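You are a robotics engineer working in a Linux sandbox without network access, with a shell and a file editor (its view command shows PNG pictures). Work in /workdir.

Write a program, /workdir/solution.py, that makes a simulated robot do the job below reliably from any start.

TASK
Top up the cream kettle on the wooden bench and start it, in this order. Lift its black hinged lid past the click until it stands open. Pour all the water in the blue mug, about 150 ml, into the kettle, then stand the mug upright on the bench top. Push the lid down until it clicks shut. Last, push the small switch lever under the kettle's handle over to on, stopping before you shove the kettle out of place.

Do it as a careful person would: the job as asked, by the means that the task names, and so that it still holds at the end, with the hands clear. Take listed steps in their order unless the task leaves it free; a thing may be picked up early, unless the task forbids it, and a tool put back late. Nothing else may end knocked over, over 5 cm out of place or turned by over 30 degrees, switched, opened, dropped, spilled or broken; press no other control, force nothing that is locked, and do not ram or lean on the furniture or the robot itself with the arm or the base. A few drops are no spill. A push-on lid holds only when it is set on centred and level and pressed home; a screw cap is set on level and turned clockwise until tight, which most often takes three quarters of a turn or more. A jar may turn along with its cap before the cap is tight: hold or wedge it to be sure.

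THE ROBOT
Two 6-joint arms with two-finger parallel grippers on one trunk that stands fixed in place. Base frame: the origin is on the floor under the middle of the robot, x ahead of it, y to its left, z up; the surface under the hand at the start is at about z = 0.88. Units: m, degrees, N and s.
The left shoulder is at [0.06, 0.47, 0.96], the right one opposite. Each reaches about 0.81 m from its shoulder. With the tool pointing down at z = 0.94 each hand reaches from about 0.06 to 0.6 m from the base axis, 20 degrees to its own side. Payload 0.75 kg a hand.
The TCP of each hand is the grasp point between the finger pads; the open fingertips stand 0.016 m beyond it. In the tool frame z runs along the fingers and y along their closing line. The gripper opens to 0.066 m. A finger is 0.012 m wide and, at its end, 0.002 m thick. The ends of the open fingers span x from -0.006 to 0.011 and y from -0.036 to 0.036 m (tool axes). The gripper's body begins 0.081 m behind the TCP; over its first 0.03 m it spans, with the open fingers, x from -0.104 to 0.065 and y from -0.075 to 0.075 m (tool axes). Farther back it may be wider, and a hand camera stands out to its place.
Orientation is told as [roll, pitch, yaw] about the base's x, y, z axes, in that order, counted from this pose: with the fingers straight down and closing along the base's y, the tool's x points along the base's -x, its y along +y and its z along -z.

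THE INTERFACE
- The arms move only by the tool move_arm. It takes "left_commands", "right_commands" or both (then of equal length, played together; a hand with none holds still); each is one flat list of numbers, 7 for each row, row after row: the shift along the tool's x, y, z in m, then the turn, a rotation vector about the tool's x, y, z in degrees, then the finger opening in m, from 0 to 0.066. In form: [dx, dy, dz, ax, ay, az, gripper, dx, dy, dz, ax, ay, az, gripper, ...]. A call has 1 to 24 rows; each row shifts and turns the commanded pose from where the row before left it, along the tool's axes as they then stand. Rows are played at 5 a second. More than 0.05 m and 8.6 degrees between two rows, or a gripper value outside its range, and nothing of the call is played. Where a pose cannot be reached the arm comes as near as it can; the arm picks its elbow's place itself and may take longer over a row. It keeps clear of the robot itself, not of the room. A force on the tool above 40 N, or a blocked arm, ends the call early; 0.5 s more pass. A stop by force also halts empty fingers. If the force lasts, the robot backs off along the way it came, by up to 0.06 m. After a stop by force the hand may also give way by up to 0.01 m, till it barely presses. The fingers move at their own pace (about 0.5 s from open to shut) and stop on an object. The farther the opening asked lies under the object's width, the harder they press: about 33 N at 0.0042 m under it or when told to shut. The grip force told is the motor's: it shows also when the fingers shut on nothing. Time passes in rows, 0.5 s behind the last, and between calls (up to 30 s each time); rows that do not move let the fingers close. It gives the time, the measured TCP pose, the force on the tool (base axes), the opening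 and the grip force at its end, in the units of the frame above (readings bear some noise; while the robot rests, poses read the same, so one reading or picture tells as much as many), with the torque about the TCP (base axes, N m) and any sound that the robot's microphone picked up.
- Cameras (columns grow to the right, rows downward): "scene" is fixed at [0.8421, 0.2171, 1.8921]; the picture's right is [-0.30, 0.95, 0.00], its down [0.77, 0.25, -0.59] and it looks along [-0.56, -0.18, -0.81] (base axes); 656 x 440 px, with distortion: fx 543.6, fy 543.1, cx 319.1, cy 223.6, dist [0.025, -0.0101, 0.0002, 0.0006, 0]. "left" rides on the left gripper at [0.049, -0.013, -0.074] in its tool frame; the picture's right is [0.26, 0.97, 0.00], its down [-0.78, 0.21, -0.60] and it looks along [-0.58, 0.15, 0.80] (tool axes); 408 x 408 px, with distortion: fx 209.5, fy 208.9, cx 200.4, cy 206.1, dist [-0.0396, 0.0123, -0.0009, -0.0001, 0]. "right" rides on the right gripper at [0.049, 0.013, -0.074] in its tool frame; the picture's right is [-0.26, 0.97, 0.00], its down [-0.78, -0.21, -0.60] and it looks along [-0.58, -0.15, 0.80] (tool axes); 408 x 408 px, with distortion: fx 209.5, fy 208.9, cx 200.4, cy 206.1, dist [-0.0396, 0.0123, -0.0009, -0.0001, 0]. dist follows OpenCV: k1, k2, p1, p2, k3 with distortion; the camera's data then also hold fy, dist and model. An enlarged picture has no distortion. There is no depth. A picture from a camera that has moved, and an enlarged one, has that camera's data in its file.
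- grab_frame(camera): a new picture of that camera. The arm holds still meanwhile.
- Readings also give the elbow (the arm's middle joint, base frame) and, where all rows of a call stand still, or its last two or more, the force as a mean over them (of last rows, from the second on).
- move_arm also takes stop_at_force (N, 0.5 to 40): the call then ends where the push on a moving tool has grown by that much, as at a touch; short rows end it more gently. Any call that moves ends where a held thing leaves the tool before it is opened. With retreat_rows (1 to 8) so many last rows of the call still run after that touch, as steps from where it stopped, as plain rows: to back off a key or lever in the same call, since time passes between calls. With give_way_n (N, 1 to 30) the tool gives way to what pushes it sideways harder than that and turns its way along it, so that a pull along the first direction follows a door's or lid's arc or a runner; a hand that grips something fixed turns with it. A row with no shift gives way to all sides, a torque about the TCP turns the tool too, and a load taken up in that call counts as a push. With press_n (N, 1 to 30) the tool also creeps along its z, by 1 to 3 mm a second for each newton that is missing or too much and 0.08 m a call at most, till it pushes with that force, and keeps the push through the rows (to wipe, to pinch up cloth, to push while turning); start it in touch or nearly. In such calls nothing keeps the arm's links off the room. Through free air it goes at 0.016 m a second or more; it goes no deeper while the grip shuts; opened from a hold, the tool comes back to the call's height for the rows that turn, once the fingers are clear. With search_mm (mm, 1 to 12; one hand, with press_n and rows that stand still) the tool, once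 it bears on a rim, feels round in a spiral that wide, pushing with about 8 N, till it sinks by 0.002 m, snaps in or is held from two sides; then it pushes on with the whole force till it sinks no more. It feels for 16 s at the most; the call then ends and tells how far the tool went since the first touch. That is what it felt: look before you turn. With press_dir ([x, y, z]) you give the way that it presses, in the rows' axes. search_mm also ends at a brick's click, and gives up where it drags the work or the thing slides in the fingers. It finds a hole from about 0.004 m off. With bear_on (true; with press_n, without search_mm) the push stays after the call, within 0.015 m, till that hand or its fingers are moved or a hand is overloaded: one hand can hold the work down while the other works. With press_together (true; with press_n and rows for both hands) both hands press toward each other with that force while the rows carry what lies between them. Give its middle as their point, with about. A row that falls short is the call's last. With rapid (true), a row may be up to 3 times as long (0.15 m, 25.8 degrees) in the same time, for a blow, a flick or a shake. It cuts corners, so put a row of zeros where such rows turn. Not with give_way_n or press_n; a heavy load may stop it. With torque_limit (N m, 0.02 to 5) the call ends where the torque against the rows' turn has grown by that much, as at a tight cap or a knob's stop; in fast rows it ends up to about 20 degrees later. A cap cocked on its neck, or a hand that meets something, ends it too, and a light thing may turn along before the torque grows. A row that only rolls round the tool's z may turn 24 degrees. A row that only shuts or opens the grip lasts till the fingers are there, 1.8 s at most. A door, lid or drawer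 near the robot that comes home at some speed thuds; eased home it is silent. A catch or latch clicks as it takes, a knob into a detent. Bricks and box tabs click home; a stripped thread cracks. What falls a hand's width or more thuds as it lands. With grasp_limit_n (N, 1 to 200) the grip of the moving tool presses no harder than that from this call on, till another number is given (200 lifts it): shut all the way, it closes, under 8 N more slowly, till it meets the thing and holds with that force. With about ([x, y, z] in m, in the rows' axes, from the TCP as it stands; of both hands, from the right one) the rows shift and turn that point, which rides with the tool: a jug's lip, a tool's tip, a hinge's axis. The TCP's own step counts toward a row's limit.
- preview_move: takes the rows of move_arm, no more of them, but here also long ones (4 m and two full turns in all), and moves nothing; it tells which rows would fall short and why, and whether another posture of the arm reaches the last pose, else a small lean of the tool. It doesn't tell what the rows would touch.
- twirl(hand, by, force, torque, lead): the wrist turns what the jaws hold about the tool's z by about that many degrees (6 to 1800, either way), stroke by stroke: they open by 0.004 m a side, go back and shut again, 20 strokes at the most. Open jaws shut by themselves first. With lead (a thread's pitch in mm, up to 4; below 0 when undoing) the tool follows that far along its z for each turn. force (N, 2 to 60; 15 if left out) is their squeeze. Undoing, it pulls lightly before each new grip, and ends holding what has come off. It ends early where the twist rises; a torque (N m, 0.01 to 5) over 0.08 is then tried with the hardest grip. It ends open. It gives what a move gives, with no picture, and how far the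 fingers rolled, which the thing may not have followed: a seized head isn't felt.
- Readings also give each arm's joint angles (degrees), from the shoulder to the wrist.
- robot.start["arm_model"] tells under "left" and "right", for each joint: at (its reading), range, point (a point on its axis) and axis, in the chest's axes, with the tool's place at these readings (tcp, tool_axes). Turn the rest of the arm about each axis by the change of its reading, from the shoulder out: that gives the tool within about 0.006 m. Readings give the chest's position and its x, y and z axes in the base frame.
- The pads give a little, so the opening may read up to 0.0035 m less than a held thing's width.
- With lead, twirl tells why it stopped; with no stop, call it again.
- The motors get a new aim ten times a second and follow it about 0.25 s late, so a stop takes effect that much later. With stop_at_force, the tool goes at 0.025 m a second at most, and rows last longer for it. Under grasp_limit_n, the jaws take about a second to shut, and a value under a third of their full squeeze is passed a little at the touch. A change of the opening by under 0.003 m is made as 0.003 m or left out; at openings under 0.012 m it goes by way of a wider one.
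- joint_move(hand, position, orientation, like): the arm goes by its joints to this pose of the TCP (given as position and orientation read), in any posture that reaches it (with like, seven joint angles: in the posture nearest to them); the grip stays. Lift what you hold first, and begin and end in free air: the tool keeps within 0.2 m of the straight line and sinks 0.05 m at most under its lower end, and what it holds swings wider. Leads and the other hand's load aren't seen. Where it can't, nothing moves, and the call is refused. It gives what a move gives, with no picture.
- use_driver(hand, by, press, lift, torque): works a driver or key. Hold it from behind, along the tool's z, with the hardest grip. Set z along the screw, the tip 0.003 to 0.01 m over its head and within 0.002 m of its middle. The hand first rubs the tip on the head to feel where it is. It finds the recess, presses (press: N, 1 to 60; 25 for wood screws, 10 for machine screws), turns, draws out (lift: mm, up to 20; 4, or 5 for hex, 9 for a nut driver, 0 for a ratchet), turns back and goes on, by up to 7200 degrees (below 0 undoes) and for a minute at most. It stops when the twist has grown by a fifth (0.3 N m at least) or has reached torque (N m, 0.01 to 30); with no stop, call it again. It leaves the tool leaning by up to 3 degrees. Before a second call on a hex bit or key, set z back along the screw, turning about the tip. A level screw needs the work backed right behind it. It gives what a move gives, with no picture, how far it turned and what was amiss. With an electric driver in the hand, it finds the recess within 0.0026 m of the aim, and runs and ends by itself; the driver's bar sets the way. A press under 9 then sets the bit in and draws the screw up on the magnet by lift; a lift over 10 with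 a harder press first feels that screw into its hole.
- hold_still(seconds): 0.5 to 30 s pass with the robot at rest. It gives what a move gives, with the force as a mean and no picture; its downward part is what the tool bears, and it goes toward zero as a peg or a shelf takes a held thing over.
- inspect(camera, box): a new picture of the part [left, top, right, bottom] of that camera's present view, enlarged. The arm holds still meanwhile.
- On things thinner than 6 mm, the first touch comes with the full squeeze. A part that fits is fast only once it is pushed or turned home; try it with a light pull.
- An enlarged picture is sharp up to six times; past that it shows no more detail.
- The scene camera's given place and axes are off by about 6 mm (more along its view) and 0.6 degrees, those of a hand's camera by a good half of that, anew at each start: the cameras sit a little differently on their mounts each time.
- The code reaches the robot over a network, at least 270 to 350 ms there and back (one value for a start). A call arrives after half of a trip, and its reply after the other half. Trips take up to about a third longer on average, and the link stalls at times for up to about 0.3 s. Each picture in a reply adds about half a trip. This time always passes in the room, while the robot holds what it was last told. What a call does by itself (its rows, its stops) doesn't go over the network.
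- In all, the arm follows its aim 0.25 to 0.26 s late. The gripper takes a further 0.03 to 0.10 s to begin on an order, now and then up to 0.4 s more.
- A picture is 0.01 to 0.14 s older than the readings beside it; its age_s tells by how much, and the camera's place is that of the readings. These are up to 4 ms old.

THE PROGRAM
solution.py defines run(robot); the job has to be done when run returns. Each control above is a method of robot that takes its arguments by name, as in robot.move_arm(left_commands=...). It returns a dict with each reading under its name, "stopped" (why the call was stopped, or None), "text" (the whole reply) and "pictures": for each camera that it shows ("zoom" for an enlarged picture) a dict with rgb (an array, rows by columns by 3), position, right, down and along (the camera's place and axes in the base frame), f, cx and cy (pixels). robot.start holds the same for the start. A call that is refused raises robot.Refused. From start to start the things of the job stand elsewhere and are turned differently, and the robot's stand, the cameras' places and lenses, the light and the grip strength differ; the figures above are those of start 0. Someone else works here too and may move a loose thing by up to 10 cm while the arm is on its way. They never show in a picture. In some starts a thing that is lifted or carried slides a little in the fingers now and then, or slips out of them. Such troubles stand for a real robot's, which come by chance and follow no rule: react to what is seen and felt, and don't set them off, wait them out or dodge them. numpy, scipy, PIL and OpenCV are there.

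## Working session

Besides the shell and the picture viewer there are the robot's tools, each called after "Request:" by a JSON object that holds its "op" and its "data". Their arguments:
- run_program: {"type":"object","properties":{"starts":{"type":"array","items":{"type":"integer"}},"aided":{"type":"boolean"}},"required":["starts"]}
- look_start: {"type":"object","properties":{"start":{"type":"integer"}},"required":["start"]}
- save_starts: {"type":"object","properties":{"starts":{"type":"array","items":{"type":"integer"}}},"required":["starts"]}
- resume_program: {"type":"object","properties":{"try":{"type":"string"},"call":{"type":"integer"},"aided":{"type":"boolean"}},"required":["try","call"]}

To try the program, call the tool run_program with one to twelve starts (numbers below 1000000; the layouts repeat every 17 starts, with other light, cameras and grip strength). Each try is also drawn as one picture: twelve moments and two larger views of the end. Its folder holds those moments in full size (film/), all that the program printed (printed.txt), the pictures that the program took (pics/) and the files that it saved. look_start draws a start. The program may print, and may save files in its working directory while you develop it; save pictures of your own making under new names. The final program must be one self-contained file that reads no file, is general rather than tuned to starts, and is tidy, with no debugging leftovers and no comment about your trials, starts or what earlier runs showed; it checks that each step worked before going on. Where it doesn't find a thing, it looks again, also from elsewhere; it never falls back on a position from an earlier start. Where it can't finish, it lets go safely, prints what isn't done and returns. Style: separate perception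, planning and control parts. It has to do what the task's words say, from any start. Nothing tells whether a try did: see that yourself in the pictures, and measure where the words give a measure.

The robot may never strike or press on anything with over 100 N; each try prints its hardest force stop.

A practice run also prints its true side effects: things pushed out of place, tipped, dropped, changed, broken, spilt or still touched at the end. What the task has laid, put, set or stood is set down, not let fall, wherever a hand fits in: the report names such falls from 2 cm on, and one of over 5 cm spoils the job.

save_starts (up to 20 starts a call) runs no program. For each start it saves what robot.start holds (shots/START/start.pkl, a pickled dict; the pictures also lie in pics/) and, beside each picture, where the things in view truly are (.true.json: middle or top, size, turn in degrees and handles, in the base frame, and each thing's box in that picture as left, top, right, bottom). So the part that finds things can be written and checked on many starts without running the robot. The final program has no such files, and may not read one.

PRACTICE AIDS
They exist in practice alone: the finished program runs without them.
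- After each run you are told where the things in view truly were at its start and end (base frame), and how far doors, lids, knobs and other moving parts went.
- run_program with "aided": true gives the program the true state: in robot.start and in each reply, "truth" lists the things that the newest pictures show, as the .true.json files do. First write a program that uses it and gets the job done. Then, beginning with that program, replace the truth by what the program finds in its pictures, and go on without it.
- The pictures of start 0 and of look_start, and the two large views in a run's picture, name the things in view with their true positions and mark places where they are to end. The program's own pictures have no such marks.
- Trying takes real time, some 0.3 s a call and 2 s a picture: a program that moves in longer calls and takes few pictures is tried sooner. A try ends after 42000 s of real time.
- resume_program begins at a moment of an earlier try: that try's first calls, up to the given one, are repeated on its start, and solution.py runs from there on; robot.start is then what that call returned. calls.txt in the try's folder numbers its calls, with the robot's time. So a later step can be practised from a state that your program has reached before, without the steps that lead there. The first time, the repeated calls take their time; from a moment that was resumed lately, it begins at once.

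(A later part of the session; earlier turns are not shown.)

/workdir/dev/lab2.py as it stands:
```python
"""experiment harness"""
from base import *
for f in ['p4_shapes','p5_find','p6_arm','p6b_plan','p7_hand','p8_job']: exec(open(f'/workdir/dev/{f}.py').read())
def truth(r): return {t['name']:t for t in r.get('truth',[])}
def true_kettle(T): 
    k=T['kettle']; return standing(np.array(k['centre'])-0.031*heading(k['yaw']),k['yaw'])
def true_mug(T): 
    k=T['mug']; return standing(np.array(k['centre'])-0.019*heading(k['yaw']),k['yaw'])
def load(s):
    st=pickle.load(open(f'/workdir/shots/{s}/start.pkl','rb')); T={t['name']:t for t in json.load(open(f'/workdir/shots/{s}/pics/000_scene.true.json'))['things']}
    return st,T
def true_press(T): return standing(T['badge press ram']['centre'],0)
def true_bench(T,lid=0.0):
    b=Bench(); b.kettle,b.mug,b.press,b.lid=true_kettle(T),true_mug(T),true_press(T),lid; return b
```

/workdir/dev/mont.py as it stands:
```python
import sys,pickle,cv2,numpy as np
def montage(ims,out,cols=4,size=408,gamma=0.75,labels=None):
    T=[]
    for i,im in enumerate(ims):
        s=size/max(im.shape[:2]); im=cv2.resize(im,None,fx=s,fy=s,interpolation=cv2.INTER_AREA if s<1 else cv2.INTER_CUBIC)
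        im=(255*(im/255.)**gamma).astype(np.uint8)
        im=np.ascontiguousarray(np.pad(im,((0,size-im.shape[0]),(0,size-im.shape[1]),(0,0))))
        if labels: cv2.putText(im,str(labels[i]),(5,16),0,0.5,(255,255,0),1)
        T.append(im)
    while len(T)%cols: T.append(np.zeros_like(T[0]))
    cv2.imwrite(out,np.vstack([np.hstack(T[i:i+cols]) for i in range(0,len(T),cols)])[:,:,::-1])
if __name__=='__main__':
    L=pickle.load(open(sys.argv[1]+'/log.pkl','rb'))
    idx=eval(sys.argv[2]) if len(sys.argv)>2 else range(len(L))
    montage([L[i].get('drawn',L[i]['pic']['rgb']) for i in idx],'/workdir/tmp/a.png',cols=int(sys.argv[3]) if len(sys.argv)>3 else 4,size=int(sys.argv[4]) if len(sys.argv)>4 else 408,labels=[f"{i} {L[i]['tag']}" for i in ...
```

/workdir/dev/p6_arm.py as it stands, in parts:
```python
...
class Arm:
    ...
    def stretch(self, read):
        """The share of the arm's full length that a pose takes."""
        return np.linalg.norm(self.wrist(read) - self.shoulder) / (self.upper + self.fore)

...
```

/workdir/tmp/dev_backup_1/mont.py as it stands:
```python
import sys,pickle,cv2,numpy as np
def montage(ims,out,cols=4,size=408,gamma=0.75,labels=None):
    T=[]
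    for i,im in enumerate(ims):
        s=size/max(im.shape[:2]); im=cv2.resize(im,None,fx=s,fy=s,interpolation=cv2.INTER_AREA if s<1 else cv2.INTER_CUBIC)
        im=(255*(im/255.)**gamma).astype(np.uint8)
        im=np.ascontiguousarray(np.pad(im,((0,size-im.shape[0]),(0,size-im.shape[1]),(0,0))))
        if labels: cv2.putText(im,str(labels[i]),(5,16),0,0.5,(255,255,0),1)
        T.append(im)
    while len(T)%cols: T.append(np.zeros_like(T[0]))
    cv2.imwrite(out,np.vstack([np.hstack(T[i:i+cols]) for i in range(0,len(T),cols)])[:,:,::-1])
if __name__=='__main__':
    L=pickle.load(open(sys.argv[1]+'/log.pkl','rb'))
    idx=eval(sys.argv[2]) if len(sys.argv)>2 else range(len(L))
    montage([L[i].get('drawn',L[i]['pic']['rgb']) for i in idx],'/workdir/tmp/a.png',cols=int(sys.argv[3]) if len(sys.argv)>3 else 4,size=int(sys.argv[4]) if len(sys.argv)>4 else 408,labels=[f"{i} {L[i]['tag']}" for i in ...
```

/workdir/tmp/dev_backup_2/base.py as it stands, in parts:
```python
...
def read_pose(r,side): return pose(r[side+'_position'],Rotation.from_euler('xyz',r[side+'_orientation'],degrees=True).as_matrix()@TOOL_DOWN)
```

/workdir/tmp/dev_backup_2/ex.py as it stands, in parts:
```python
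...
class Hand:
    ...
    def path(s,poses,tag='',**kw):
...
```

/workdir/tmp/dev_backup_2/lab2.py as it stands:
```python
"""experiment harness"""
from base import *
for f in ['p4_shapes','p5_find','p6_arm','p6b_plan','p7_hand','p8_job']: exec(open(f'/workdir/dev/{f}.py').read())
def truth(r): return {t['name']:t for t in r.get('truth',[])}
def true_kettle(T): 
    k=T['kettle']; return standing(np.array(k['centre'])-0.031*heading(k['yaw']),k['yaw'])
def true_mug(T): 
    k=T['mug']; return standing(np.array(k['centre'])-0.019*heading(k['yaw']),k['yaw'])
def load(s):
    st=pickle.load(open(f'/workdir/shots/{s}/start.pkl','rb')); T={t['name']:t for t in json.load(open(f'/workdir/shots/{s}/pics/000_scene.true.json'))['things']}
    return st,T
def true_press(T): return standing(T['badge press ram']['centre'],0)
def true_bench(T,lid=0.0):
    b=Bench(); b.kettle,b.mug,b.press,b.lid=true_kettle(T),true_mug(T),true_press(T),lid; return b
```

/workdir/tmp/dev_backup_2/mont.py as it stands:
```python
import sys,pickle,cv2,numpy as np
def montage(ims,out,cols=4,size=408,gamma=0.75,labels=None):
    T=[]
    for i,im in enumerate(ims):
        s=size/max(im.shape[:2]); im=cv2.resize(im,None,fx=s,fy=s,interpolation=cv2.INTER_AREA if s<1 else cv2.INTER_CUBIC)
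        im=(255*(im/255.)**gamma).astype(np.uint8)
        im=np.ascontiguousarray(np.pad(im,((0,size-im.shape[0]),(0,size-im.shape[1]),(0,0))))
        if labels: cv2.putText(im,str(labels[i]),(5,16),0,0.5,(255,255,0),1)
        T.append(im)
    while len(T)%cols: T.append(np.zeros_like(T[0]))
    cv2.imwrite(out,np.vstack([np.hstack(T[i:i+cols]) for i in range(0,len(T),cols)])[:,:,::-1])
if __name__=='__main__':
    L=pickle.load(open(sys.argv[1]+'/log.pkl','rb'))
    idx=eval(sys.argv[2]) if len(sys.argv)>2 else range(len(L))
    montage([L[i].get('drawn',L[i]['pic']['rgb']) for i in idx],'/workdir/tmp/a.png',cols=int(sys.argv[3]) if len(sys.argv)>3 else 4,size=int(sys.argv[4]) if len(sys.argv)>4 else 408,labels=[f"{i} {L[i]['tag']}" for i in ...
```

```bash
cd /workdir; cat runs/016_start0/trace.txt | cut -c1-170; echo; grep -v "find kettle" runs/016_start11/trace.txt | cut -c1-170
```

```text
-1 find kettle (array([ 446.5, -116.9]), np.float64(90.3)) true (array([ 450., -108.]), 90.0, -0.0)
    mug [ 365.3 -321.1] -97 0.38 err [-1.9 -4.1  0.8] -2
0 find kettle (array([ 446.8, -116.8]), np.float64(90.4)) true (array([ 450., -108.]), 90.0, -0.0)
1 13.2 survey r sup 0.96 229 shift 13.8 5.2 
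2 13.2 survey l sup 0.81 222 shift 4.8 2.8 
    lid match 0.05
3 17.5 holding_kettle r sup 0.81 126 shift 9.2 0.4 
4 20.1 holding_kettle r sup 0.87 100 shift 1.5 0.3 
    push press_rim r 8.0 off [-0.5  0.4  2.4] F [12  9 15] g 0.0
5 27.1 holding_knob l sup 0.78 139 shift 3.5 1.8 
6 29.9 holding_knob l sup 0.64 69 shift 1.2 0.9 
    push unlatch_lid l 1.0 off [-0.4 -0.8 -2.8] F [ -5   8 -13] g 0.0227
    push unlatch_lid l 2.5 off [-0.6 -0.8 -2.4] F [ 2 -4 -6] g 0.0227
    push unlatch_lid l 4.0 off [-0.7 -0.8 -2.3] F [ -2  -3 -10] g 0.0227
    push unlatch_lid l 5.5 off [-0.8 -0.8 -2.2] F [  5 -11  -8] g 0.0227
    push unlatch_lid l 7.0 off [-0.8 -0.8 -2. ] F [ -7   6 -18] g 0.0227
    push press_rim r 10.5 off [-1.1 -4.   2.9] F [-8 -8 17] g 0.0
    push unlatch_lid l 8.5 off [ 4.7  5.7 24.1] F [-16  29 -15] g 0.0221
7 find kettle (array([ 446.8, -118.1]), np.float64(87.5)) true (array([ 449.4, -109. ]), 87.0, 81.9)
8 59.8 survey r sup 0.88 210 shift 1.0 0.7 
9 59.8 survey l sup 0.77 211 shift 1.7 0.8 
    lid match 0.44
    mug [ 370.9 -318.6] -94 1.08 err [ 2.8 -1.4  3.5] 1
11 69.1 take_mug r sup 0.91 71 shift 1.6 0.3 
    mug [ 372.3 -319.5] -94 0.75 err [ 4.2 -2.3  2.6] 1
12 76.4 take_mug r sup 0.85 65 shift 3.9 7.4 tilt 7 true 7 centre err [ 7.3 -3.   1.4] g 0.0058
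13 85.7 pour l sup 0.74 281 shift 2.2 0.4 
14 85.7 pour r sup 0.87 65 shift 0.4 1.3 tilt 23 true 23 centre err [2.3 1.2 5.1] g 0.0054
15 90.1 pour r sup 0.88 61 shift 1.0 5.1 tilt 37 true 36 centre err [1.5 1.  6.2] g 0.0054
16 93.2 pour r sup 0.89 62 shift 0.2 0.5 tilt 51 true 51 centre err [0.9 2.7 6.7] g 0.0051
17 95.9 pour r sup 0.71 47 shift 0.5 0.5 tilt 61 true 61 centre err [0.5 2.6 6.8] g 0.0051
18 98.8 pour r sup 0.76 53 shift 0.5 0.4 tilt 73 true 73 centre err [-0.5  3.6  6.2] g 0.0051
19 101.7 pour r sup 0.74 53 shift 0.1 0.3 tilt 87 true 87 centre err [-0.8  5.   5.6] g 0.0051
20 108.7 pour r sup 0.80 56 shift 1.0 1.3 tilt 109 true 109 centre err [-2.3  3.8  4.8] g 0.0051
21 115.8 release_mug r sup 0.91 62 shift 0.7 1.0 tilt 17 true 17 centre err [3.  0.2 5.5] g 0.0051
22 123.8 release_mug r sup 0.92 63 shift 0.1 0.8 tilt 1 true 1 centre err [ 7.8 -2.6  2.5] g 0.0051
    mug [ 369.6 -316.3] -100 1.05 err [ 2.3 -1.5  3.1] 5
24 find kettle (array([ 446.7, -118. ]), np.float64(87.5)) true (array([ 449.4, -109. ]), 87.0, 81.9)
25 142.5 survey r sup 0.87 206 shift 0.8 0.2 
26 142.5 survey l sup 0.77 209 shift 1.8 0.3 
    lid match 0.45
27 145.6 holding_knob l sup 0.73 158 shift 3.5 0.8 
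28 150.7 holding_knob l sup 0.63 63 shift 1.7 0.9 
    push push_to_click l 0.0 off [-0.3 -0.2  2.1] F [ 5 -6  9] g 0.0205
    push push_to_click l 2.0 off [-0.3 -0.7  1.6] F [ 16 -26  10] g 0.0205
    push push_to_click l 4.0 off [-0.5 -0.4  0.8] F [ 15 -23  13] g 0.0205
    push push_to_click l 6.0 off [-0.5 -0.3  0.8] F [ 14 -21  13] g 0.0205
    push push_to_click l 9.0 off [-1.   0.3  0.3] F [ 13 -23  19] g 0.0205
   ! push_to_click left 164.9  heard: click
    push push_to_click l 12.0 off [-0.8 -0.2 -2.6] F [-3  3 21] g 0.0205
29 find kettle (array([ 443.6, -117.5]), np.float64(88.3)) true (array([ 445.4, -106. ]), 87.0, -0.0)
30 177.0 survey r sup 0.84 199 shift 3.5 0.3 
31 177.0 survey l sup 0.68 185 shift 3.8 0.8 
    lid match 0.06
32 184.3 switch_on l sup 0.65 120 shift 8.8 0.7 
33 187.6 switch_on l sup 0.67 58 shift 4.9 0.5 
34 190.0 switch_on l sup 0.62 42 shift 0.7 0.2 
    lamp [-1.52 -1.61] free 0.99 true 0.0
    push push_to_click l 0.0 off [ 0.6 -0.9  2.7] F [-11   7   5] g 0.0653
    push push_to_click l 1.5 off [ 0.5 -0.8  2.6] F [ 0 -2 -2] g 0.0653
    push push_to_click l 3.0 off [ 0.5 -0.6  2.5] F [ 18 -14   1] g 0.0653
    push push_to_click l 4.5 off [ 0.1  0.8 -1.4] F [10 -9  0] g 0.0653
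   ! push_to_click left 199.4  heard: click
    push push_to_click l 6.0 off [-0.3  2.1 -5.6] F [ 5 -5  2] g 0.0656
35 201.6 switch_on l sup 0.52 35 shift 0.8 0.3 
    lamp [ 0.59 -1.03] free 0.97 true 14.0

    mug [ 374.4 -248.9] 65 0.00 err [ 4.1 -0.1  1.1] 154
1 13.7 survey r sup 0.91 220 shift 16.7 0.3 
2 13.7 survey l sup 0.75 203 shift 11.7 3.4 
    lid match 0.0
3 17.0 holding_kettle r sup 0.80 120 shift 9.4 1.2 
4 19.7 holding_kettle r sup 0.87 109 shift 2.5 0.3 
    push press_rim r 8.0 off [ 0.  -1.8  1.8] F [13 12 15] g 0.0
5 26.3 holding_knob l sup 0.81 150 shift 7.9 1.2 
6 30.3 holding_knob l sup 0.72 63 shift 2.2 0.7 
    push unlatch_lid l 1.0 off [-0.2 -0.6 -2.7] F [  0   0 -11] g 0.0227
    push unlatch_lid l 2.5 off [-0.6 -0.3 -2.5] F [ -3   3 -15] g 0.0227
    push unlatch_lid l 4.0 off [-0.9 -0.4 -2.6] F [  1  -4 -12] g 0.0227
    push unlatch_lid l 5.5 off [-0.9 -0.3 -2.1] F [ -7   6 -16] g 0.0227
    push unlatch_lid l 7.0 off [ 2.4  5.3 19.7] F [ -4   4 -12] g 0.0225
8 61.7 survey r sup 0.77 183 shift 4.4 0.9 
9 61.7 survey l sup 0.77 209 shift 1.3 0.4 
    lid match 0.53
    mug [ 374.  -248.8] -87 0.89 err [ 3.5 -2.1  0.5] 2
11 70.7 take_mug r sup 1.00 51 shift 6.0 0.9 
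    mug [ 377.5 -253.7] -87 0.63 err [ 6.9 -7.  -3. ] 2
12 79.9 take_mug r sup 0.61 20 shift 2.0 1.9 tilt 3 true 3 centre err [  8.3 -15.3  -2.7] g 0.006
13 88.3 pour l sup 0.72 270 shift 1.9 0.3 
14 88.3 pour r sup 0.88 29 shift 0.4 0.6 tilt 24 true 23 centre err [-2.2 -9.7 -2.8] g 0.006
15 92.6 pour r sup 0.87 29 shift 0.3 0.3 tilt 41 true 41 centre err [-3.3 -7.3 -2.5] g 0.006
16 95.5 pour r sup 0.87 30 shift 0.4 0.5 tilt 51 true 51 centre err [-3.7 -7.4 -1.8] g 0.006
17 98.2 pour r sup 0.79 26 shift 0.1 0.5 tilt 61 true 61 centre err [-2.9 -6.9 -2.9] g 0.006
18 101.2 pour r sup 0.84 28 shift 0.1 0.5 tilt 73 true 73 centre err [-3.9 -6.7 -3.8] g 0.006
19 104.2 pour r sup 0.85 28 shift 0.3 0.4 tilt 87 true 87 centre err [-4.5 -7.2 -5. ] g 0.006
20 111.3 pour r sup 0.71 23 shift 0.4 0.6 tilt 108 true 109 centre err [-4.5 -7.4 -6.3] g 0.0057
21 117.5 release_mug r sup 0.87 30 shift 0.7 0.9 tilt 23 true 23 centre err [-0.5 -8.5 -2. ] g 0.0057
22 125.9 release_mug r sup 0.57 20 shift 0.7 1.6 tilt 2 true 1 centre err [  9.6 -12.6  -1.7] g 0.0057
    mug [ 376.1 -241.3] -99 0.72 err [ 2.2 -2.2 -0.3] 3
25 146.4 survey r sup 0.78 186 shift 1.2 0.2 
26 146.4 survey l sup 0.75 202 shift 1.3 0.2 
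    lid match 0.53
27 149.6 holding_knob l sup 0.67 142 shift 3.5 0.3 
28 154.0 holding_knob l sup 0.56 49 shift 2.8 0.8 
    push push_to_click l 0.0 off [0.8 1.6 2. ] F [ 6 -7  9] g 0.0227
    push push_to_click l 2.0 off [0.8 1.5 1.8] F [-1  5  6] g 0.0225
    push push_to_click l 4.0 off [0.9 1.6 1.4] F [0 0 9] g 0.0225
   ! push_to_click left 168.8  heard: click
    push push_to_click l 6.0 off [ 0.6  0.8 -1. ] F [-5  7  9] g 0.0225
30 181.6 survey r sup 0.81 194 shift 1.1 0.1 
31 181.6 survey l sup 0.67 182 shift 3.0 0.4 
    lid match 0.0
32 187.6 switch_on l sup 0.65 122 shift 1.4 0.4 
33 191.1 switch_on l sup 0.77 62 shift 1.8 0.4 
34 193.6 switch_on l sup 0.80 59 shift 1.0 0.5 
    lamp [-1.55 -1.61] free 1.0 true 0.0
    push push_to_click l 0.0 off [-0.4  0.4  2.3] F [ 3 -1  5] g 0.0653
    push push_to_click l 1.5 off [0.1 0.1 1.5] F [12 -6  6] g 0.0653
   ! push_to_click left 202.1  heard: click
    push push_to_click l 3.0 off [-0.5  0.3 -6.7] F [-25  14   2] g 0.0653
35 204.5 switch_on l sup 0.62 45 shift 0.4 0.4 
    lamp [ 0.41 -1.16] free 1.0 true 14.0
```

Request:
{"op": "run_program", "data": {"starts": [2,5,12,14,15,16], "aided": true}}

```text
start 2: the program ran to its end; ended at 255 s after 158 calls; force stops 0; side effects: none; picture: runs/017_start2/film.png
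truly, at the start (base frame, m): kettle lid middle [0.449, -0.046, 1.095], turned to -0.0 degrees (shut 0.0, open 82.0); mug middle [0.468, -0.273, 0.927], turned -104.0 degrees; kettle middle [0.45, -0.018, 0.994], turned 90.0 degrees; merchandise bench top [0.615, -0.45, 0.88], turned -90.0 degrees; kettle switch middle [0.547, 0.006, 0.918], turned to -0.0 degrees (shut 0.0, open 14.0); heat press heat knob middle [0.4, 0.377, 0.932], turned to 0.0 degrees (shut 0.0, open 270.0); badge press ram middle [0.565, -0.4, 1.027], slid to -0.0 (shut 0.0, open 0.078); heat press lid middle [0.579, 0.6, 1.217], turned to 55.0 degrees (shut -1.0, open 55.0); badge blank middle [0.35, -0.629, 0.882], turned -90.0 degrees; badge press lever middle [0.621, -0.4, 1.255], turned to -0.0 degrees (shut 0.0, open 60.0); badge blank middle [0.44, -0.629, 0.882], turned -90.0 degrees; badge blank middle [0.53, -0.629, 0.882], turned -90.0 degrees
truly, at the end (base frame, m): kettle lid middle [0.445, -0.047, 1.095], turned to -0.0 degrees (shut 0.0, open 82.0); mug middle [0.467, -0.272, 0.927], turned -108.0 degrees; kettle middle [0.447, -0.019, 0.994], turned 87.0 degrees; merchandise bench top [0.615, -0.45, 0.88], turned -90.0 degrees; kettle switch middle [0.544, -0.001, 0.909], turned to 14.0 degrees (shut 0.0, open 14.0); heat press power switch middle [0.406, 0.327, 0.934], turned to -12.0 degrees (shut -12.0, open 12.0); kettle base middle [0.45, -0.05, 0.891], turned 90.0 degrees; heat press heat knob middle [0.4, 0.377, 0.932], turned to 0.0 degrees (shut 0.0, open 270.0); badge press ram middle [0.565, -0.4, 1.027], slid to -0.0 (shut 0.0, open 0.078); badge press lever middle [0.621, -0.4, 1.255], turned to -0.0 degrees (shut 0.0, open 60.0)
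truly, parts that move: kettle lid turns from 0 (shut) to 82 (open) degrees: -0 at the start, -0 to 81.9 on the way, -0 at the end; kettle switch turns from 0 (shut) to 14 (open) degrees: -0 at the start, -0 to 14 on the way, 14 at the end; heat press heat knob turns from 0 (shut) to 270 (open) degrees: 0 at the start, 0 to 0 on the way, 0 at the end; badge press ram slides from 0 (shut) to 78 (open) mm: -0 at the start, -0 to -0 on the way, -0 at the end; heat press lid turns from -1 (shut) to 55 (open) degrees: 55 at the start, 55 to 55 on the way, 55 at the end; badge press lever turns from 0 (shut) to 60 (open) degrees: -0 at the start, -0 to -0 on the way, -0 at the end; heat press power switch turns from -12 (shut) to 12 (open) degrees: -12 at the start, -12 to -12 on the way, -12 at the end
top_up: the mug isn't in the fingers
Done.

start 5: the program ran to its end; ended at 197 s after 122 calls; force stops 0; side effects: none; picture: runs/017_start5/film.png
truly, at the start (base frame, m): kettle lid middle [0.399, -0.095, 1.095], turned to -0.0 degrees (shut 0.0, open 82.0); mug middle [0.463, -0.272, 0.927], turned 11.0 degrees; kettle middle [0.4, -0.067, 0.994], turned 90.0 degrees; merchandise bench top [0.565, -0.5, 0.88], turned -90.0 degrees; kettle switch middle [0.497, -0.043, 0.918], turned to -0.0 degrees (shut 0.0, open 14.0); heat press lid middle [0.529, 0.55, 1.217], turned to 55.0 degrees (shut -1.0, open 55.0); badge press ram middle [0.515, -0.45, 1.027], slid to -0.0 (shut 0.0, open 0.078); heat press heat knob middle [0.35, 0.327, 0.932], turned to 0.0 degrees (shut 0.0, open 270.0); badge press lever middle [0.571, -0.45, 1.255], turned to -0.0 degrees (shut 0.0, open 60.0); heat press power switch middle [0.356, 0.277, 0.934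], turned to -12.0 degrees (shut -12.0, open 12.0); badge blank middle [0.3, -0.678, 0.882], turned -90.0 degrees; badge blank middle [0.39, -0.678, 0.882], turned -90.0 degrees; badge blank middle [0.48, -0.678, 0.882], turned -90.0 degrees
truly, at the end (base frame, m): kettle lid middle [0.401, -0.092, 1.095], turned to -0.0 degrees (shut 0.0, open 82.0); mug middle [0.463, -0.274, 0.927], turned 6.0 degrees; kettle middle [0.401, -0.064, 0.994], turned 92.0 degrees; merchandise bench top [0.565, -0.5, 0.88], turned -90.0 degrees; kettle switch middle [0.496, -0.038, 0.909], turned to 14.0 degrees (shut 0.0, open 14.0); heat press power switch middle [0.356, 0.277, 0.934], turned to -12.0 degrees (shut -12.0, open 12.0); heat press heat knob middle [0.35, 0.327, 0.932], turned to 0.0 degrees (shut 0.0, open 270.0); kettle base middle [0.4, -0.098, 0.891], turned 90.0 degrees; badge press ram middle [0.515, -0.45, 1.027], slid to -0.0 (shut 0.0, open 0.078); badge press lever middle [0.571, -0.45, 1.255], turned to -0.0 degrees (shut 0.0, open 60.0)
truly, parts that move: kettle lid turns from 0 (shut) to 82 (open) degrees: -0 at the start, -0 to 82 on the way, -0 at the end; kettle switch turns from 0 (shut) to 14 (open) degrees: -0 at the start, -0 to 14 on the way, 14 at the end; heat press lid turns from -1 (shut) to 55 (open) degrees: 55 at the start, 55 to 55 on the way, 55 at the end; badge press ram slides from 0 (shut) to 78 (open) mm: -0 at the start, -0 to -0 on the way, -0 at the end; heat press heat knob turns from 0 (shut) to 270 (open) degrees: 0 at the start, 0 to 0 on the way, 0 at the end; badge press lever turns from 0 (shut) to 60 (open) degrees: -0 at the start, -0 to -0 on the way, -0 at the end; heat press power switch turns from -12 (shut)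 to 12 (open) degrees: -12 at the start, -12 to -12 on the way, -12 at the end
Done.

start 12: the program ran to its end; ended at 221 s after 130 calls; force stops 0; side effects: none; picture: runs/017_start12/film.png
truly, at the start (base frame, m): kettle lid middle [0.499, -0.001, 1.095], turned to -0.0 degrees (shut 0.0, open 82.0); mug middle [0.401, -0.192, 0.927], turned -127.0 degrees; kettle middle [0.5, 0.026, 0.994], turned 90.0 degrees; merchandise bench top [0.665, -0.5, 0.88], turned -90.0 degrees; kettle switch middle [0.597, 0.05, 0.918], turned to -0.0 degrees (shut 0.0, open 14.0); badge blank middle [0.4, -0.585, 0.882], turned -90.0 degrees; badge press ram middle [0.615, -0.45, 1.027], slid to -0.0 (shut 0.0, open 0.078); heat press lid middle [0.629, 0.55, 1.217], turned to 55.0 degrees (shut -1.0, open 55.0); badge blank middle [0.49, -0.585, 0.882], turned -90.0 degrees; badge press lever middle [0.671, -0.45, 1.255], turned to -0.0 degrees (shut 0.0, open 60.0); badge blank middle [0.58, -0.585, 0.882], turned -90.0 degrees
truly, at the end (base frame, m): kettle lid middle [0.5, -0.002, 1.095], turned to -0.0 degrees (shut 0.0, open 82.0); mug middle [0.4, -0.19, 0.927], turned -137.0 degrees; kettle middle [0.502, 0.026, 0.994], turned 87.0 degrees; merchandise bench top [0.665, -0.5, 0.88], turned -90.0 degrees; kettle switch middle [0.598, 0.045, 0.909], turned to 14.0 degrees (shut 0.0, open 14.0); heat press power switch middle [0.456, 0.277, 0.934], turned to -12.0 degrees (shut -12.0, open 12.0); heat press heat knob middle [0.45, 0.327, 0.932], turned to 0.0 degrees (shut 0.0, open 270.0); kettle base middle [0.5, -0.005, 0.891], turned 90.0 degrees
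truly, parts that move: kettle lid turns from 0 (shut) to 82 (open) degrees: -0 at the start, -0 to 82 on the way, -0 at the end; kettle switch turns from 0 (shut) to 14 (open) degrees: -0 at the start, -0 to 14 on the way, 14 at the end; badge press ram slides from 0 (shut) to 78 (open) mm: -0 at the start, -0 to -0 on the way, -0 at the end; heat press lid turns from -1 (shut) to 55 (open) degrees: 55 at the start, 55 to 55 on the way, 55 at the end; badge press lever turns from 0 (shut) to 60 (open) degrees: -0 at the start, -0 to -0 on the way, -0 at the end; heat press power switch turns from -12 (shut) to 12 (open) degrees: -12 at the start, -12 to -12 on the way, -12 at the end; heat press heat knob turns from 0 (shut) to 270 (open) degrees: 0 at the start, 0 to 0 on the way, 0 at the end
   ! push_to_click left 207.9  the left forearm leant on something, up to 8 N heard: click
   ! switch_on left 210.3  the left forearm leant on something, up to 5 N
Done.

start 14: the program ran to its end; ended at 109 s after 71 calls; force stops 9, the hardest at 40 N; side effects: tea mug is still touched; picture: runs/017_start14/film.png
truly, at the start (base frame, m): kettle lid middle [0.501, 0.003, 1.095], turned to -0.0 degrees (shut 0.0, open 82.0); mug middle [0.579, -0.194, 0.927], turned -95.0 degrees; kettle middle [0.502, 0.031, 0.994], turned 90.0 degrees; merchandise bench top [0.615, -0.45, 0.88], turned -90.0 degrees; kettle switch middle [0.599, 0.055, 0.918], turned to -0.0 degrees (shut 0.0, open 14.0); badge press ram middle [0.565, -0.4, 1.027], slid to -0.0 (shut 0.0, open 0.078); heat press lid middle [0.579, 0.6, 1.217], turned to 55.0 degrees (shut -1.0, open 55.0); badge blank middle [0.402, -0.58, 0.882], turned -90.0 degrees; badge press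 lever middle [0.621, -0.4, 1.255], turned to -0.0 degrees (shut 0.0, open 60.0); badge blank middle [0.492, -0.58, 0.882], turned -90.0 degrees; badge blank middle [0.582, -0.58, 0.882], turned -90.0 degrees
truly, at the end (base frame, m): kettle lid middle [0.5, 0.058, 1.152], turned to 81.8 degrees (shut 0.0, open 82.0); mug middle [0.567, -0.118, 0.998], turned -123.0 degrees; kettle middle [0.5, 0.036, 0.994], turned 89.0 degrees; merchandise bench top [0.615, -0.45, 0.88], turned -90.0 degrees; kettle switch middle [0.597, 0.059, 0.918], turned to 0.0 degrees (shut 0.0, open 14.0); kettle base middle [0.502, 0.0, 0.891], turned 90.0 degrees; badge press ram middle [0.565, -0.4, 1.027], slid to -0.0 (shut 0.0, open 0.078); transfer sheet middle [0.8, 0.07, 0.88], its own corners [[0.68, 0.19, 0.881], [0.68, -0.05, 0.88], [0.92, -0.05, 0.881], [0.92, 0.19, 0.88]], 100% lying open; badge press lever middle [0.621, -0.4, 1.255], turned to -0.0 degrees (shut 0.0, open 60.0)
truly, parts that move: kettle lid turns from 0 (shut) to 82 (open) degrees: -0 at the start, -0 to 82 on the way, 81.8 at the end; kettle switch turns from 0 (shut) to 14 (open) degrees: -0 at the start, -0 to -0 on the way, 0 at the end; badge press ram slides from 0 (shut) to 78 (open) mm: -0 at the start, -0 to -0 on the way, -0 at the end; heat press lid turns from -1 (shut) to 55 (open) degrees: 55 at the start, 55 to 55 on the way, 55 at the end; badge press lever turns from 0 (shut) to 60 (open) degrees: -0 at the start, -0 to -0 on the way, -0 at the end; heat press power switch turns from -12 (shut) to 12 (open) degrees: -12 at the start, -12 to -12 on the way, -12 at the end; heat press heat knob turns from 0 (shut) to 270 (open) degrees: 0 at the start, 0 to 0 on the way, 0 at the end
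gs are from
   ! pour right 94.3 stopped in row 8 (right hand): the force on the tool passed its limit at 40 N (the readings are from
top_up: stopped in row 8 (right hand): the force on the tool passed its limit at 40 N (the readings are from after the stop); the commanded pose is now the measured one
   ! release_mug right 96.6 stopped in row 3 (right hand): the force on the tool passed its limit at 40 N (the readings are from
top_up: stopped in row 3 (right hand): the force on the tool passed its limit at 40 N (the readings are from after the stop); the commanded pose is now the measured one
   ! release_mug right 99.1 stopped in row 3 (right hand): the force on the tool passed its limit at 40 N (the readings are from
top_up: stopped in row 3 (right hand): the force on the tool passed its limit at 40 N (the readings are from after the stop); the commanded pose is now the measured one
   ! release_mug right 101.0 stopped in row 3 (right hand): the force on the tool passed its limit at 40 N (the readings are from
top_up: stopped in row 3 (right hand): the force on the tool passed its limit at 40 N (the readings are from after the stop); the commanded pose is now the measured one
   ! release_mug right 102.9 stopped in row 3 (right hand): the force on the tool passed its limit at 40 N (the readings are from
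withdraw: stopped in row 3 (right hand): the force on the tool passed its limit at 40 N (the readings are from after the stop); the commanded pose is now the measured one
   ! release_mug right 104.8 stopped in row 3 (right hand): the force on the tool passed its limit at 40 N (the readings are from
withdraw: stopped in row 3 (right hand): the force on the tool passed its limit at 40 N (the readings are from after the stop); the commanded pose is now the measured one
   ! release_mug right 106.7 stopped in row 3 (right hand): the force on the tool passed its limit at 40 N (the readings are from
withdraw: stopped in row 3 (right hand): the force on the tool passed its limit at 40 N (the readings are from after the stop); the commanded pose is now the measured one
   ! release_mug right 108.7 stopped in row 3 (right hand): the force on the tool passed its limit at 40 N (the readings are from
withdraw: stopped in row 3 (right hand): the force on the tool passed its limit at 40 N (the readings are from after the stop); the commanded pose is now the measured one
Not done: pour the water, stand the mug, shut the lid, switch the kettle on, take the hands clear

start 15: the program ran to its end; ended at 221 s after 127 calls; force stops 0; side effects: none; picture: runs/017_start15/film.png
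truly, at the start (base frame, m): kettle lid middle [0.449, -0.095, 1.095], turned to -0.0 degrees (shut 0.0, open 82.0); mug middle [0.365, -0.27, 0.927], turned 100.0 degrees; kettle middle [0.45, -0.067, 0.994], turned 90.0 degrees; merchandise bench top [0.615, -0.4, 0.88], turned -90.0 degrees; kettle switch middle [0.547, -0.043, 0.918], turned to -0.0 degrees (shut 0.0, open 14.0); heat press heat knob middle [0.4, 0.427, 0.932], turned to 0.0 degrees (shut 0.0, open 270.0); heat press power switch middle [0.406, 0.377, 0.934], turned to -12.0 degrees (shut -12.0, open 12.0); badge press ram middle [0.565, -0.35, 1.027], slid to -0.0 (shut 0.0, open 0.078); heat press lid middle [0.579, 0.65, 1.217], turned to 55.0 degrees (shut -1.0, open 55.0); badge blank middle [0.35, -0.678, 0.882], turned -90.0 degrees; badge press lever middle [0.621, -0.35, 1.255], turned to -0.0 degrees (shut 0.0, open 60.0); badge blank middle [0.44, -0.678, 0.882], turned -90.0 degrees; badge blank middle [0.53, -0.678, 0.882], turned -90.0 degrees
truly, at the end (base frame, m): kettle lid middle [0.446, -0.092, 1.095], turned to -0.0 degrees (shut 0.0, open 82.0); mug middle [0.367, -0.268, 0.927], turned 95.0 degrees; kettle middle [0.447, -0.064, 0.994], turned 88.0 degrees; merchandise bench top [0.615, -0.4, 0.88], turned -90.0 degrees; kettle switch middle [0.544, -0.044, 0.909], turned to 14.0 degrees (shut 0.0, open 14.0); badge press ram middle [0.565, -0.35, 1.027], slid to -0.0 (shut 0.0, open 0.078); badge press lever middle [0.621, -0.35, 1.255], turned to -0.0 degrees (shut 0.0, open 60.0); kettle base middle [0.45, -0.098, 0.891], turned 90.0 degrees; heat press power switch middle [0.406, 0.377, 0.934], turned to -12.0 degrees (shut -12.0, open 12.0)
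truly, parts that move: kettle lid turns from 0 (shut) to 82 (open) degrees: -0 at the start, -0 to 82 on the way, -0 at the end; kettle switch turns from 0 (shut) to 14 (open) degrees: -0 at the start, -0 to 14 on the way, 14 at the end; heat press heat knob turns from 0 (shut) to 270 (open) degrees: 0 at the start, 0 to 0 on the way, 0 at the end; heat press power switch turns from -12 (shut) to 12 (open) degrees: -12 at the start, -12 to -12 on the way, -12 at the end; badge press ram slides from 0 (shut) to 78 (open) mm: -0 at the start, -0 to -0 on the way, -0 at the end; heat press lid turns from -1 (shut) to 55 (open) degrees: 55 at the start, 55 to 55 on the way, 55 at the end; badge press lever turns from 0 (shut) to 60 (open) degrees: -0 at the start, -0 to -0 on the way, -0 at the end
Done.

start 16: the program ran to its end; ended at 206 s after 121 calls; force stops 0; side effects: none; picture: runs/017_start16/film.png
truly, at the start (base frame, m): kettle lid middle [0.449, -0.028, 1.095], turned to -0.0 degrees (shut 0.0, open 82.0); mug middle [0.546, -0.239, 0.927], turned 83.0 degrees; kettle middle [0.45, 0.0, 0.994], turned 90.0 degrees; merchandise bench top [0.615, -0.45, 0.88], turned -90.0 degrees; kettle switch middle [0.547, 0.024, 0.918], turned to -0.0 degrees (shut 0.0, open 14.0); badge press ram middle [0.565, -0.4, 1.027], slid to -0.0 (shut 0.0, open 0.078); heat press lid middle [0.579, 0.6, 1.217], turned to 55.0 degrees (shut -1.0, open 55.0); badge blank middle [0.35, -0.611, 0.882], turned -90.0 degrees; badge blank middle [0.44, -0.611, 0.882], turned -90.0 degrees; badge press lever middle [0.621, -0.4, 1.255], turned to -0.0 degrees (shut 0.0, open 60.0); badge blank middle [0.53, -0.611, 0.882], turned -90.0 degrees
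truly, at the end (base frame, m): kettle lid middle [0.447, -0.028, 1.095], turned to -0.0 degrees (shut 0.0, open 82.0); mug middle [0.546, -0.239, 0.927], turned 81.0 degrees; kettle middle [0.448, 0.0, 0.994], turned 88.0 degrees; merchandise bench top [0.615, -0.45, 0.88], turned -90.0 degrees; kettle switch middle [0.544, 0.02, 0.909], turned to 14.0 degrees (shut 0.0, open 14.0); heat press power switch middle [0.406, 0.327, 0.934], turned to -12.0 degrees (shut -12.0, open 12.0); kettle base middle [0.45, -0.031, 0.891], turned 90.0 degrees; heat press heat knob middle [0.4, 0.377, 0.932], turned to 0.0 degrees (shut 0.0, open 270.0); badge press ram middle [0.565, -0.4, 1.027], slid to -0.0 (shut 0.0, open 0.078); badge press lever middle [0.621, -0.4, 1.255], turned to -0.0 degrees (shut 0.0, open 60.0)
truly, parts that move: kettle lid turns from 0 (shut) to 82 (open) degrees: -0 at the start, -0 to 82 on the way, -0 at the end; kettle switch turns from 0 (shut) to 14 (open) degrees: -0 at the start, -0 to 14 on the way, 14 at the end; badge press ram slides from 0 (shut) to 78 (open) mm: -0 at the start, -0 to -0 on the way, -0 at the end; heat press lid turns from -1 (shut) to 55 (open) degrees: 55 at the start, 55 to 55 on the way, 55 at the end; badge press lever turns from 0 (shut) to 60 (open) degrees: -0 at the start, -0 to -0 on the way, -0 at the end; heat press power switch turns from -12 (shut) to 12 (open) degrees: -12 at the start, -12 to -12 on the way, -12 at the end; heat press heat knob turns from 0 (shut) to 270 (open) degrees: 0 at the start, 0 to 0 on the way, 0 at the end
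Done.
```

```bash
cd /workdir; grep -v "find kettle" runs/017_start14/trace.txt | cut -c1-170 | sed -n '14,26p'; echo; grep -n "take_mug\|pour\|release\|mug \[" runs/017_start2/trace.txt | cut -c1-150|head -24; echo; tail -14 runs/017_start12/trace.txt | cut -c1-150
cd dev; python3 - <<'E'
from lab2 import *
np.set_printoptions(precision=3)
M=pickle.load(open('/workdir/runs/017_start14/moves.pkl','rb')); st,T=load(14); A=Arm(st,'right')
for m in M:
    r=m['reading']
    if 74<r['clock']<100: print(r['clock'],m['where'],np.array(r['right_position']),r['right_orientation'],r['right_joint angles'],'str %.3f'%A.stretch(read_pose(r,'right')),'cmd %.3f'%A.stretch(m['cmd']),r['right_ft_force'],bool(r['stopped']))
E
```

```text
    push unlatch_lid l 7.0 off [ 1.2  5.1 14.5] F [ -3   3 -11] g 0.0226
8 59.8 survey r sup 0.86 200 shift 1.2 0.4 
9 59.8 survey l sup 0.83 225 shift 1.7 0.5 
    lid match 0.55
    mug [ 584.6 -179.1] -93 0.89 err [1.4 0.5 3.4] 2
11 68.6 take_mug r sup 0.96 59 shift 3.1 0.5 
    mug [ 587.6 -180.2] -93 0.62 err [ 4.4 -0.6  1.6] 2
12 76.9 take_mug r sup 0.51 17 shift 1.9 1.3 tilt 0 true 12 centre err [ -1.2 -16.5   6.5] g 0.0057
13 82.3 pour l sup 0.82 309 shift 3.1 0.4 
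14 82.3 pour r sup 0.50 19 shift 1.4 0.8 tilt 25 true 29 centre err [-12.   -8.8   7.2] g 0.0057
14 82.3 pour r sup 0.68 32 shift 2.4 3.8 tilt 30 true 29 centre err [-3.4 -4.8  6.2] g 0.0057
15 86.7 pour r sup 0.57 27 shift 0.2 0.6 tilt 41 true 40 centre err [-3.3 -2.6  7.1] g 0.0055
16 89.7 pour r sup 0.71 42 shift 5.9 4.8 tilt 51 true 50 centre err [2.6 0.5 5. ] g 0.0055

2:    mug [ 464.9 -266.8] 64 0.00 err [-0.9 -4.8  0.1] 168
21:    mug [ 466.8 -260.1] -102 0.90 err [-1.7  1.8  4.5] 2
22:11 65.3 take_mug r sup 0.97 68 shift 3.5 0.8 
23:    mug [ 467.8 -263.6] -102 0.63 err [-0.6 -1.8  2.3] 2
24:12 73.8 take_mug r sup 0.56 26 shift 2.1 1.9 tilt 2 true 1 centre err [ 0.8 -0.  -0.2] g 0.006
25:13 78.4 pour l sup 0.59 222 shift 3.7 0.5 
26:14 78.4 pour r sup 0.59 28 shift 0.3 0.2 tilt 24 true 23 centre err [-0.2 -1.6  1. ] g 0.006
27:15 82.6 pour r sup 0.58 27 shift 0.1 0.2 tilt 42 true 41 centre err [-0.  -2.1  2.1] g 0.006
28:16 85.2 pour r sup 0.47 21 shift 0.1 0.6 tilt 51 true 50 centre err [ 0.8 -1.9  2. ] g 0.006
29:16 85.2 pour r sup 0.20 12 shift 1.0 0.7 tilt 54 true 50 centre err [9.6 2.9 0.6] g 0.006
30:16 85.2 pour r sup 0.33 5 shift 0.6 0.8 tilt 51 true 50 centre err [-9.6 -4.7  5.3] g 0.006
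31:16 85.2 pour r sup 0.18 21 shift 1.4 4.1 tilt 63 true 50 centre err [22.9 10.8  1.8] g 0.006
32:16 85.2 pour r sup 0.19 3 shift 0.9 0.4 tilt 55 true 50 centre err [-19.4  -5.5  10.6] g 0.006
33:17 88.8 release_mug r sup 0.60 27 shift 0.2 0.9 tilt 24 true 23 centre err [-0.  -1.1  2. ] g 0.006
34:18 94.2 release_mug r sup 0.60 29 shift 0.6 1.0 tilt 1 true 1 centre err [ 1.  -0.6  0. ] g 0.006
39:    mug [ 470.7 -258.9] -103 1.33 err [2.  3.9 5.1] 2
40:23 119.7 take_mug r sup 0.97 66 shift 4.7 0.7 
41:    mug [ 469.9 -263.5] -103 0.93 err [ 1.2 -0.6  2.8] 2
42:24 126.8 take_mug r sup 0.76 39 shift 3.3 3.6 tilt 3 true 2 centre err [ 2.4 -0.8  0.5] g 0.0062
43:25 132.3 pour l sup 0.60 226 shift 3.3 0.4 
44:26 132.3 pour r sup 0.71 38 shift 0.3 0.4 tilt 24 true 24 centre err [ 1.6 -0.8  3. ] g 0.0062
45:27 136.6 pour r sup 0.73 40 shift 0.7 0.9 tilt 42 true 41 centre err [2.6 0.1 2.5] g 0.0062
46:28 139.1 pour r sup 0.65 35 shift 0.4 0.7 tilt 51 true 50 centre err [ 1.8 -0.9  3.6] g 0.0062
47:29 141.9 pour r sup 0.69 36 shift 0.3 0.6 tilt 61 true 60 centre err [ 1.7 -0.8  3.3] g 0.0062

30 187.4 survey r sup 0.84 192 shift 1.4 0.3 
31 187.4 survey l sup 0.83 224 shift 0.9 0.4 
    lid match 0.0
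32 194.6 switch_on l sup 0.71 122 shift 3.9 0.3 
33 197.7 switch_on l sup 0.70 63 shift 1.6 0.4 
34 200.3 switch_on l sup 0.60 40 shift 1.1 0.5 
    lamp [-1.06 -1.73] free 0.99 true 0.0
    push push_to_click l 0.0 off [ 0.  -0.1  3.5] F [ 3 -2  6] g 0.0655
    push push_to_click l 1.5 off [0.5 0.  1.6] F [10 -4  9] g 0.065
   ! push_to_click left 207.9  the left forearm leant on something, up to 8 N heard: click
    push push_to_click l 3.0 off [-0.6 -0.6 -5.9] F [-23  10   4] g 0.0658
   ! switch_on left 210.3  the left forearm leant on something, up to 5 N
35 210.3 switch_on l sup 0.62 41 shift 0.8 0.4 
    lamp [ 0.48 -1.24] free 0.73 true 14.0
74.4 take_mug [ 0.609 -0.182  0.969] [-2.8, -49.4, 63.5] [18.4, 32.2, 0.0, 74.0, 47.2, 43.3, -70.5] str 0.853 cmd 0.851 [-0.1, -0.5, 7.5] False
76.9 take_mug [ 0.613 -0.183  1.019] [-5.0, -49.6, 64.8] [18.4, 29.8, 0.0, 68.4, 41.4, 47.8, -63.3] str 0.878 cmd 0.882 [1.3, 1.6, -15.4] False
81.2 pour [ 0.589 -0.093  1.155] [-43.0, -47.2, 68.9] [41.9, 28.2, 0.0, 50.6, -29.6, 47.5, 1.6] str 0.941 cmd 0.944 [-20.2, -20.1, -15.9] False
82.3 pour [ 0.591 -0.094  1.154] [-43.7, -47.1, 68.8] [41.9, 28.4, 0.0, 50.7, -30.7, 47.4, 2.4] str 0.942 cmd 0.941 [-2.7, -2.3, -1.0] False
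86.7 pour [ 0.552 -0.069  1.191] [-54.4, -33.7, 69.6] [51.4, 43.0, 0.0, 17.1, -43.8, 75.9, -7.3] str 0.998 cmd 1.000 [3.2, 2.4, 0.0] False
89.7 pour [ 0.551 -0.051  1.206] [-64.9, -28.7, 80.0] [53.4, 42.4, 0.0, 19.9, -50.0, 69.6, -12.0] str 0.997 cmd 0.995 [9.2, 12.4, 0.6] False
91.8 pour [ 0.548 -0.042  1.188] [-65.0, -26.0, 82.1] [53.9, 39.3, 0.0, 29.3, -51.3, 65.7, -10.0] str 0.987 cmd 0.960 [-18.3, -25.6, -18.9] True
94.3 pour [ 0.573 -0.072  1.152] [-50.7, -33.9, 67.6] [48.8, 40.8, 0.0, 28.0, -41.4, 69.3, -2.6] str 0.989 cmd 0.940 [-13.0, -16.4, -15.6] True
96.6 release_mug [ 0.574 -0.077  1.147] [-48.3, -33.4, 67.4] [47.7, 39.2, 0.0, 30.7, -38.5, 68.4, -3.9] str 0.985 cmd 0.935 [-21.8, -25.6, -19.3] True
99.1 release_mug [ 0.576 -0.082  1.139] [-45.3, -33.1, 67.2] [46.3, 37.7, 0.0, 33.7, -35.0, 66.9, -5.3] str 0.981 cmd 0.933 [-22.4, -25.1, -18.6] True
```

View /workdir/runs/017_start14/film.png

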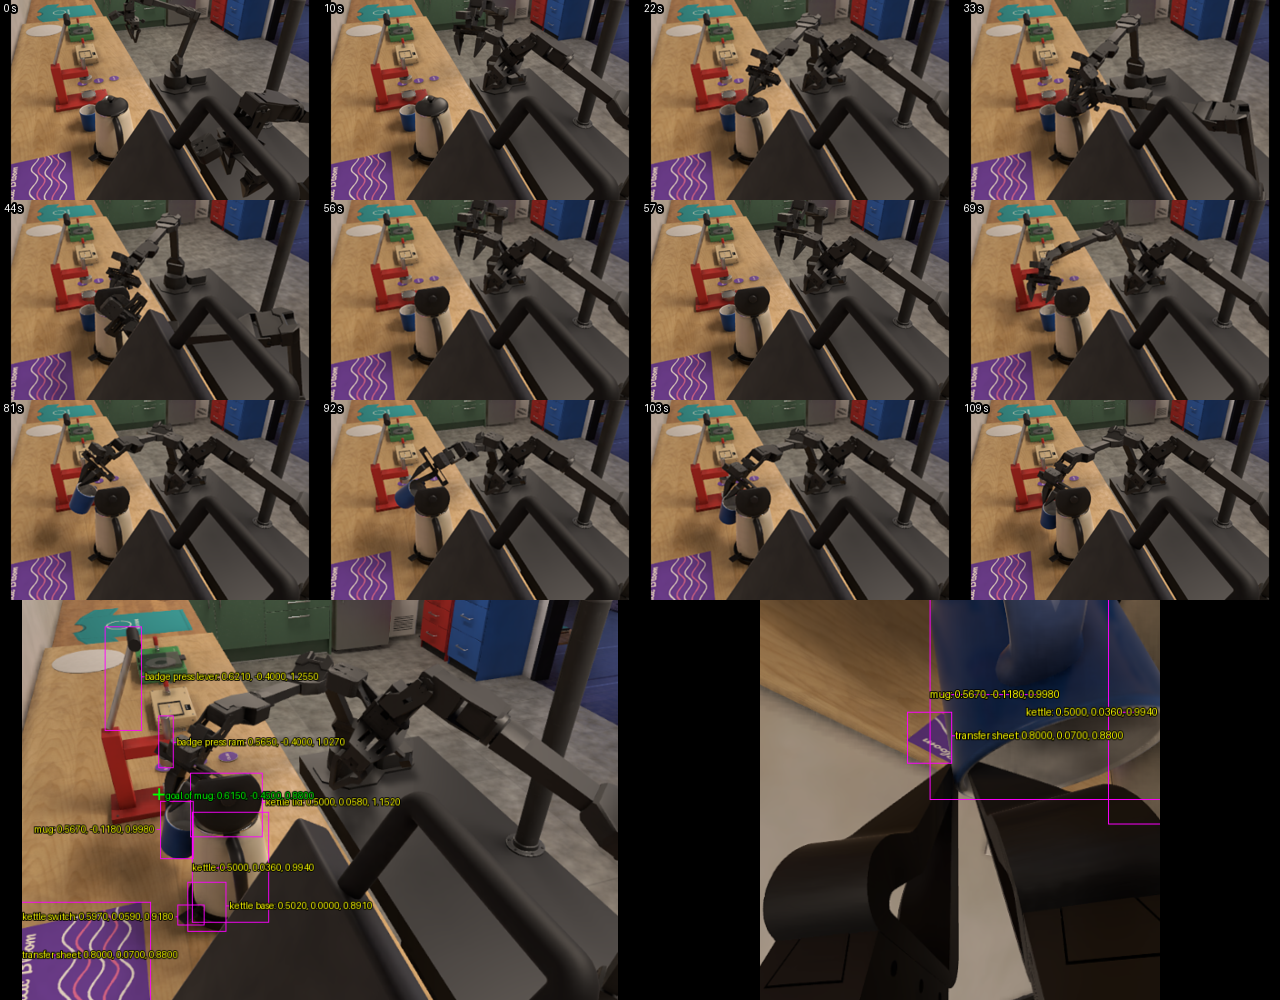

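```bash
cd /workdir; cat > dev/mont2.py <<'E'
import sys,pickle; sys.path.insert(0,'/workdir/dev')
from mont import montage
ims=[];lab=[]
for a in sys.argv[3:]:
    run,idx=a.split(':'); L=pickle.load(open(f'/workdir/runs/{run}/log.pkl','rb'))
    for i in idx.split(','):
        raw=i.endswith('r'); i=int(i.rstrip('r')); ims.append(L[i]['pic']['rgb'] if raw else L[i].get('drawn',L[i]['pic']['rgb'])); lab.append(f"{run} {i} {L[i]['tag']}")
montage(ims,'/workdir/tmp/a.png',cols=int(sys.argv[1]),size=int(sys.argv[2]),labels=lab)
E
python3 dev/mont2.py 3 500 017_start14:12,16 017_start2:12,16r 016_start11:12,18
```

```text
(no output)
```

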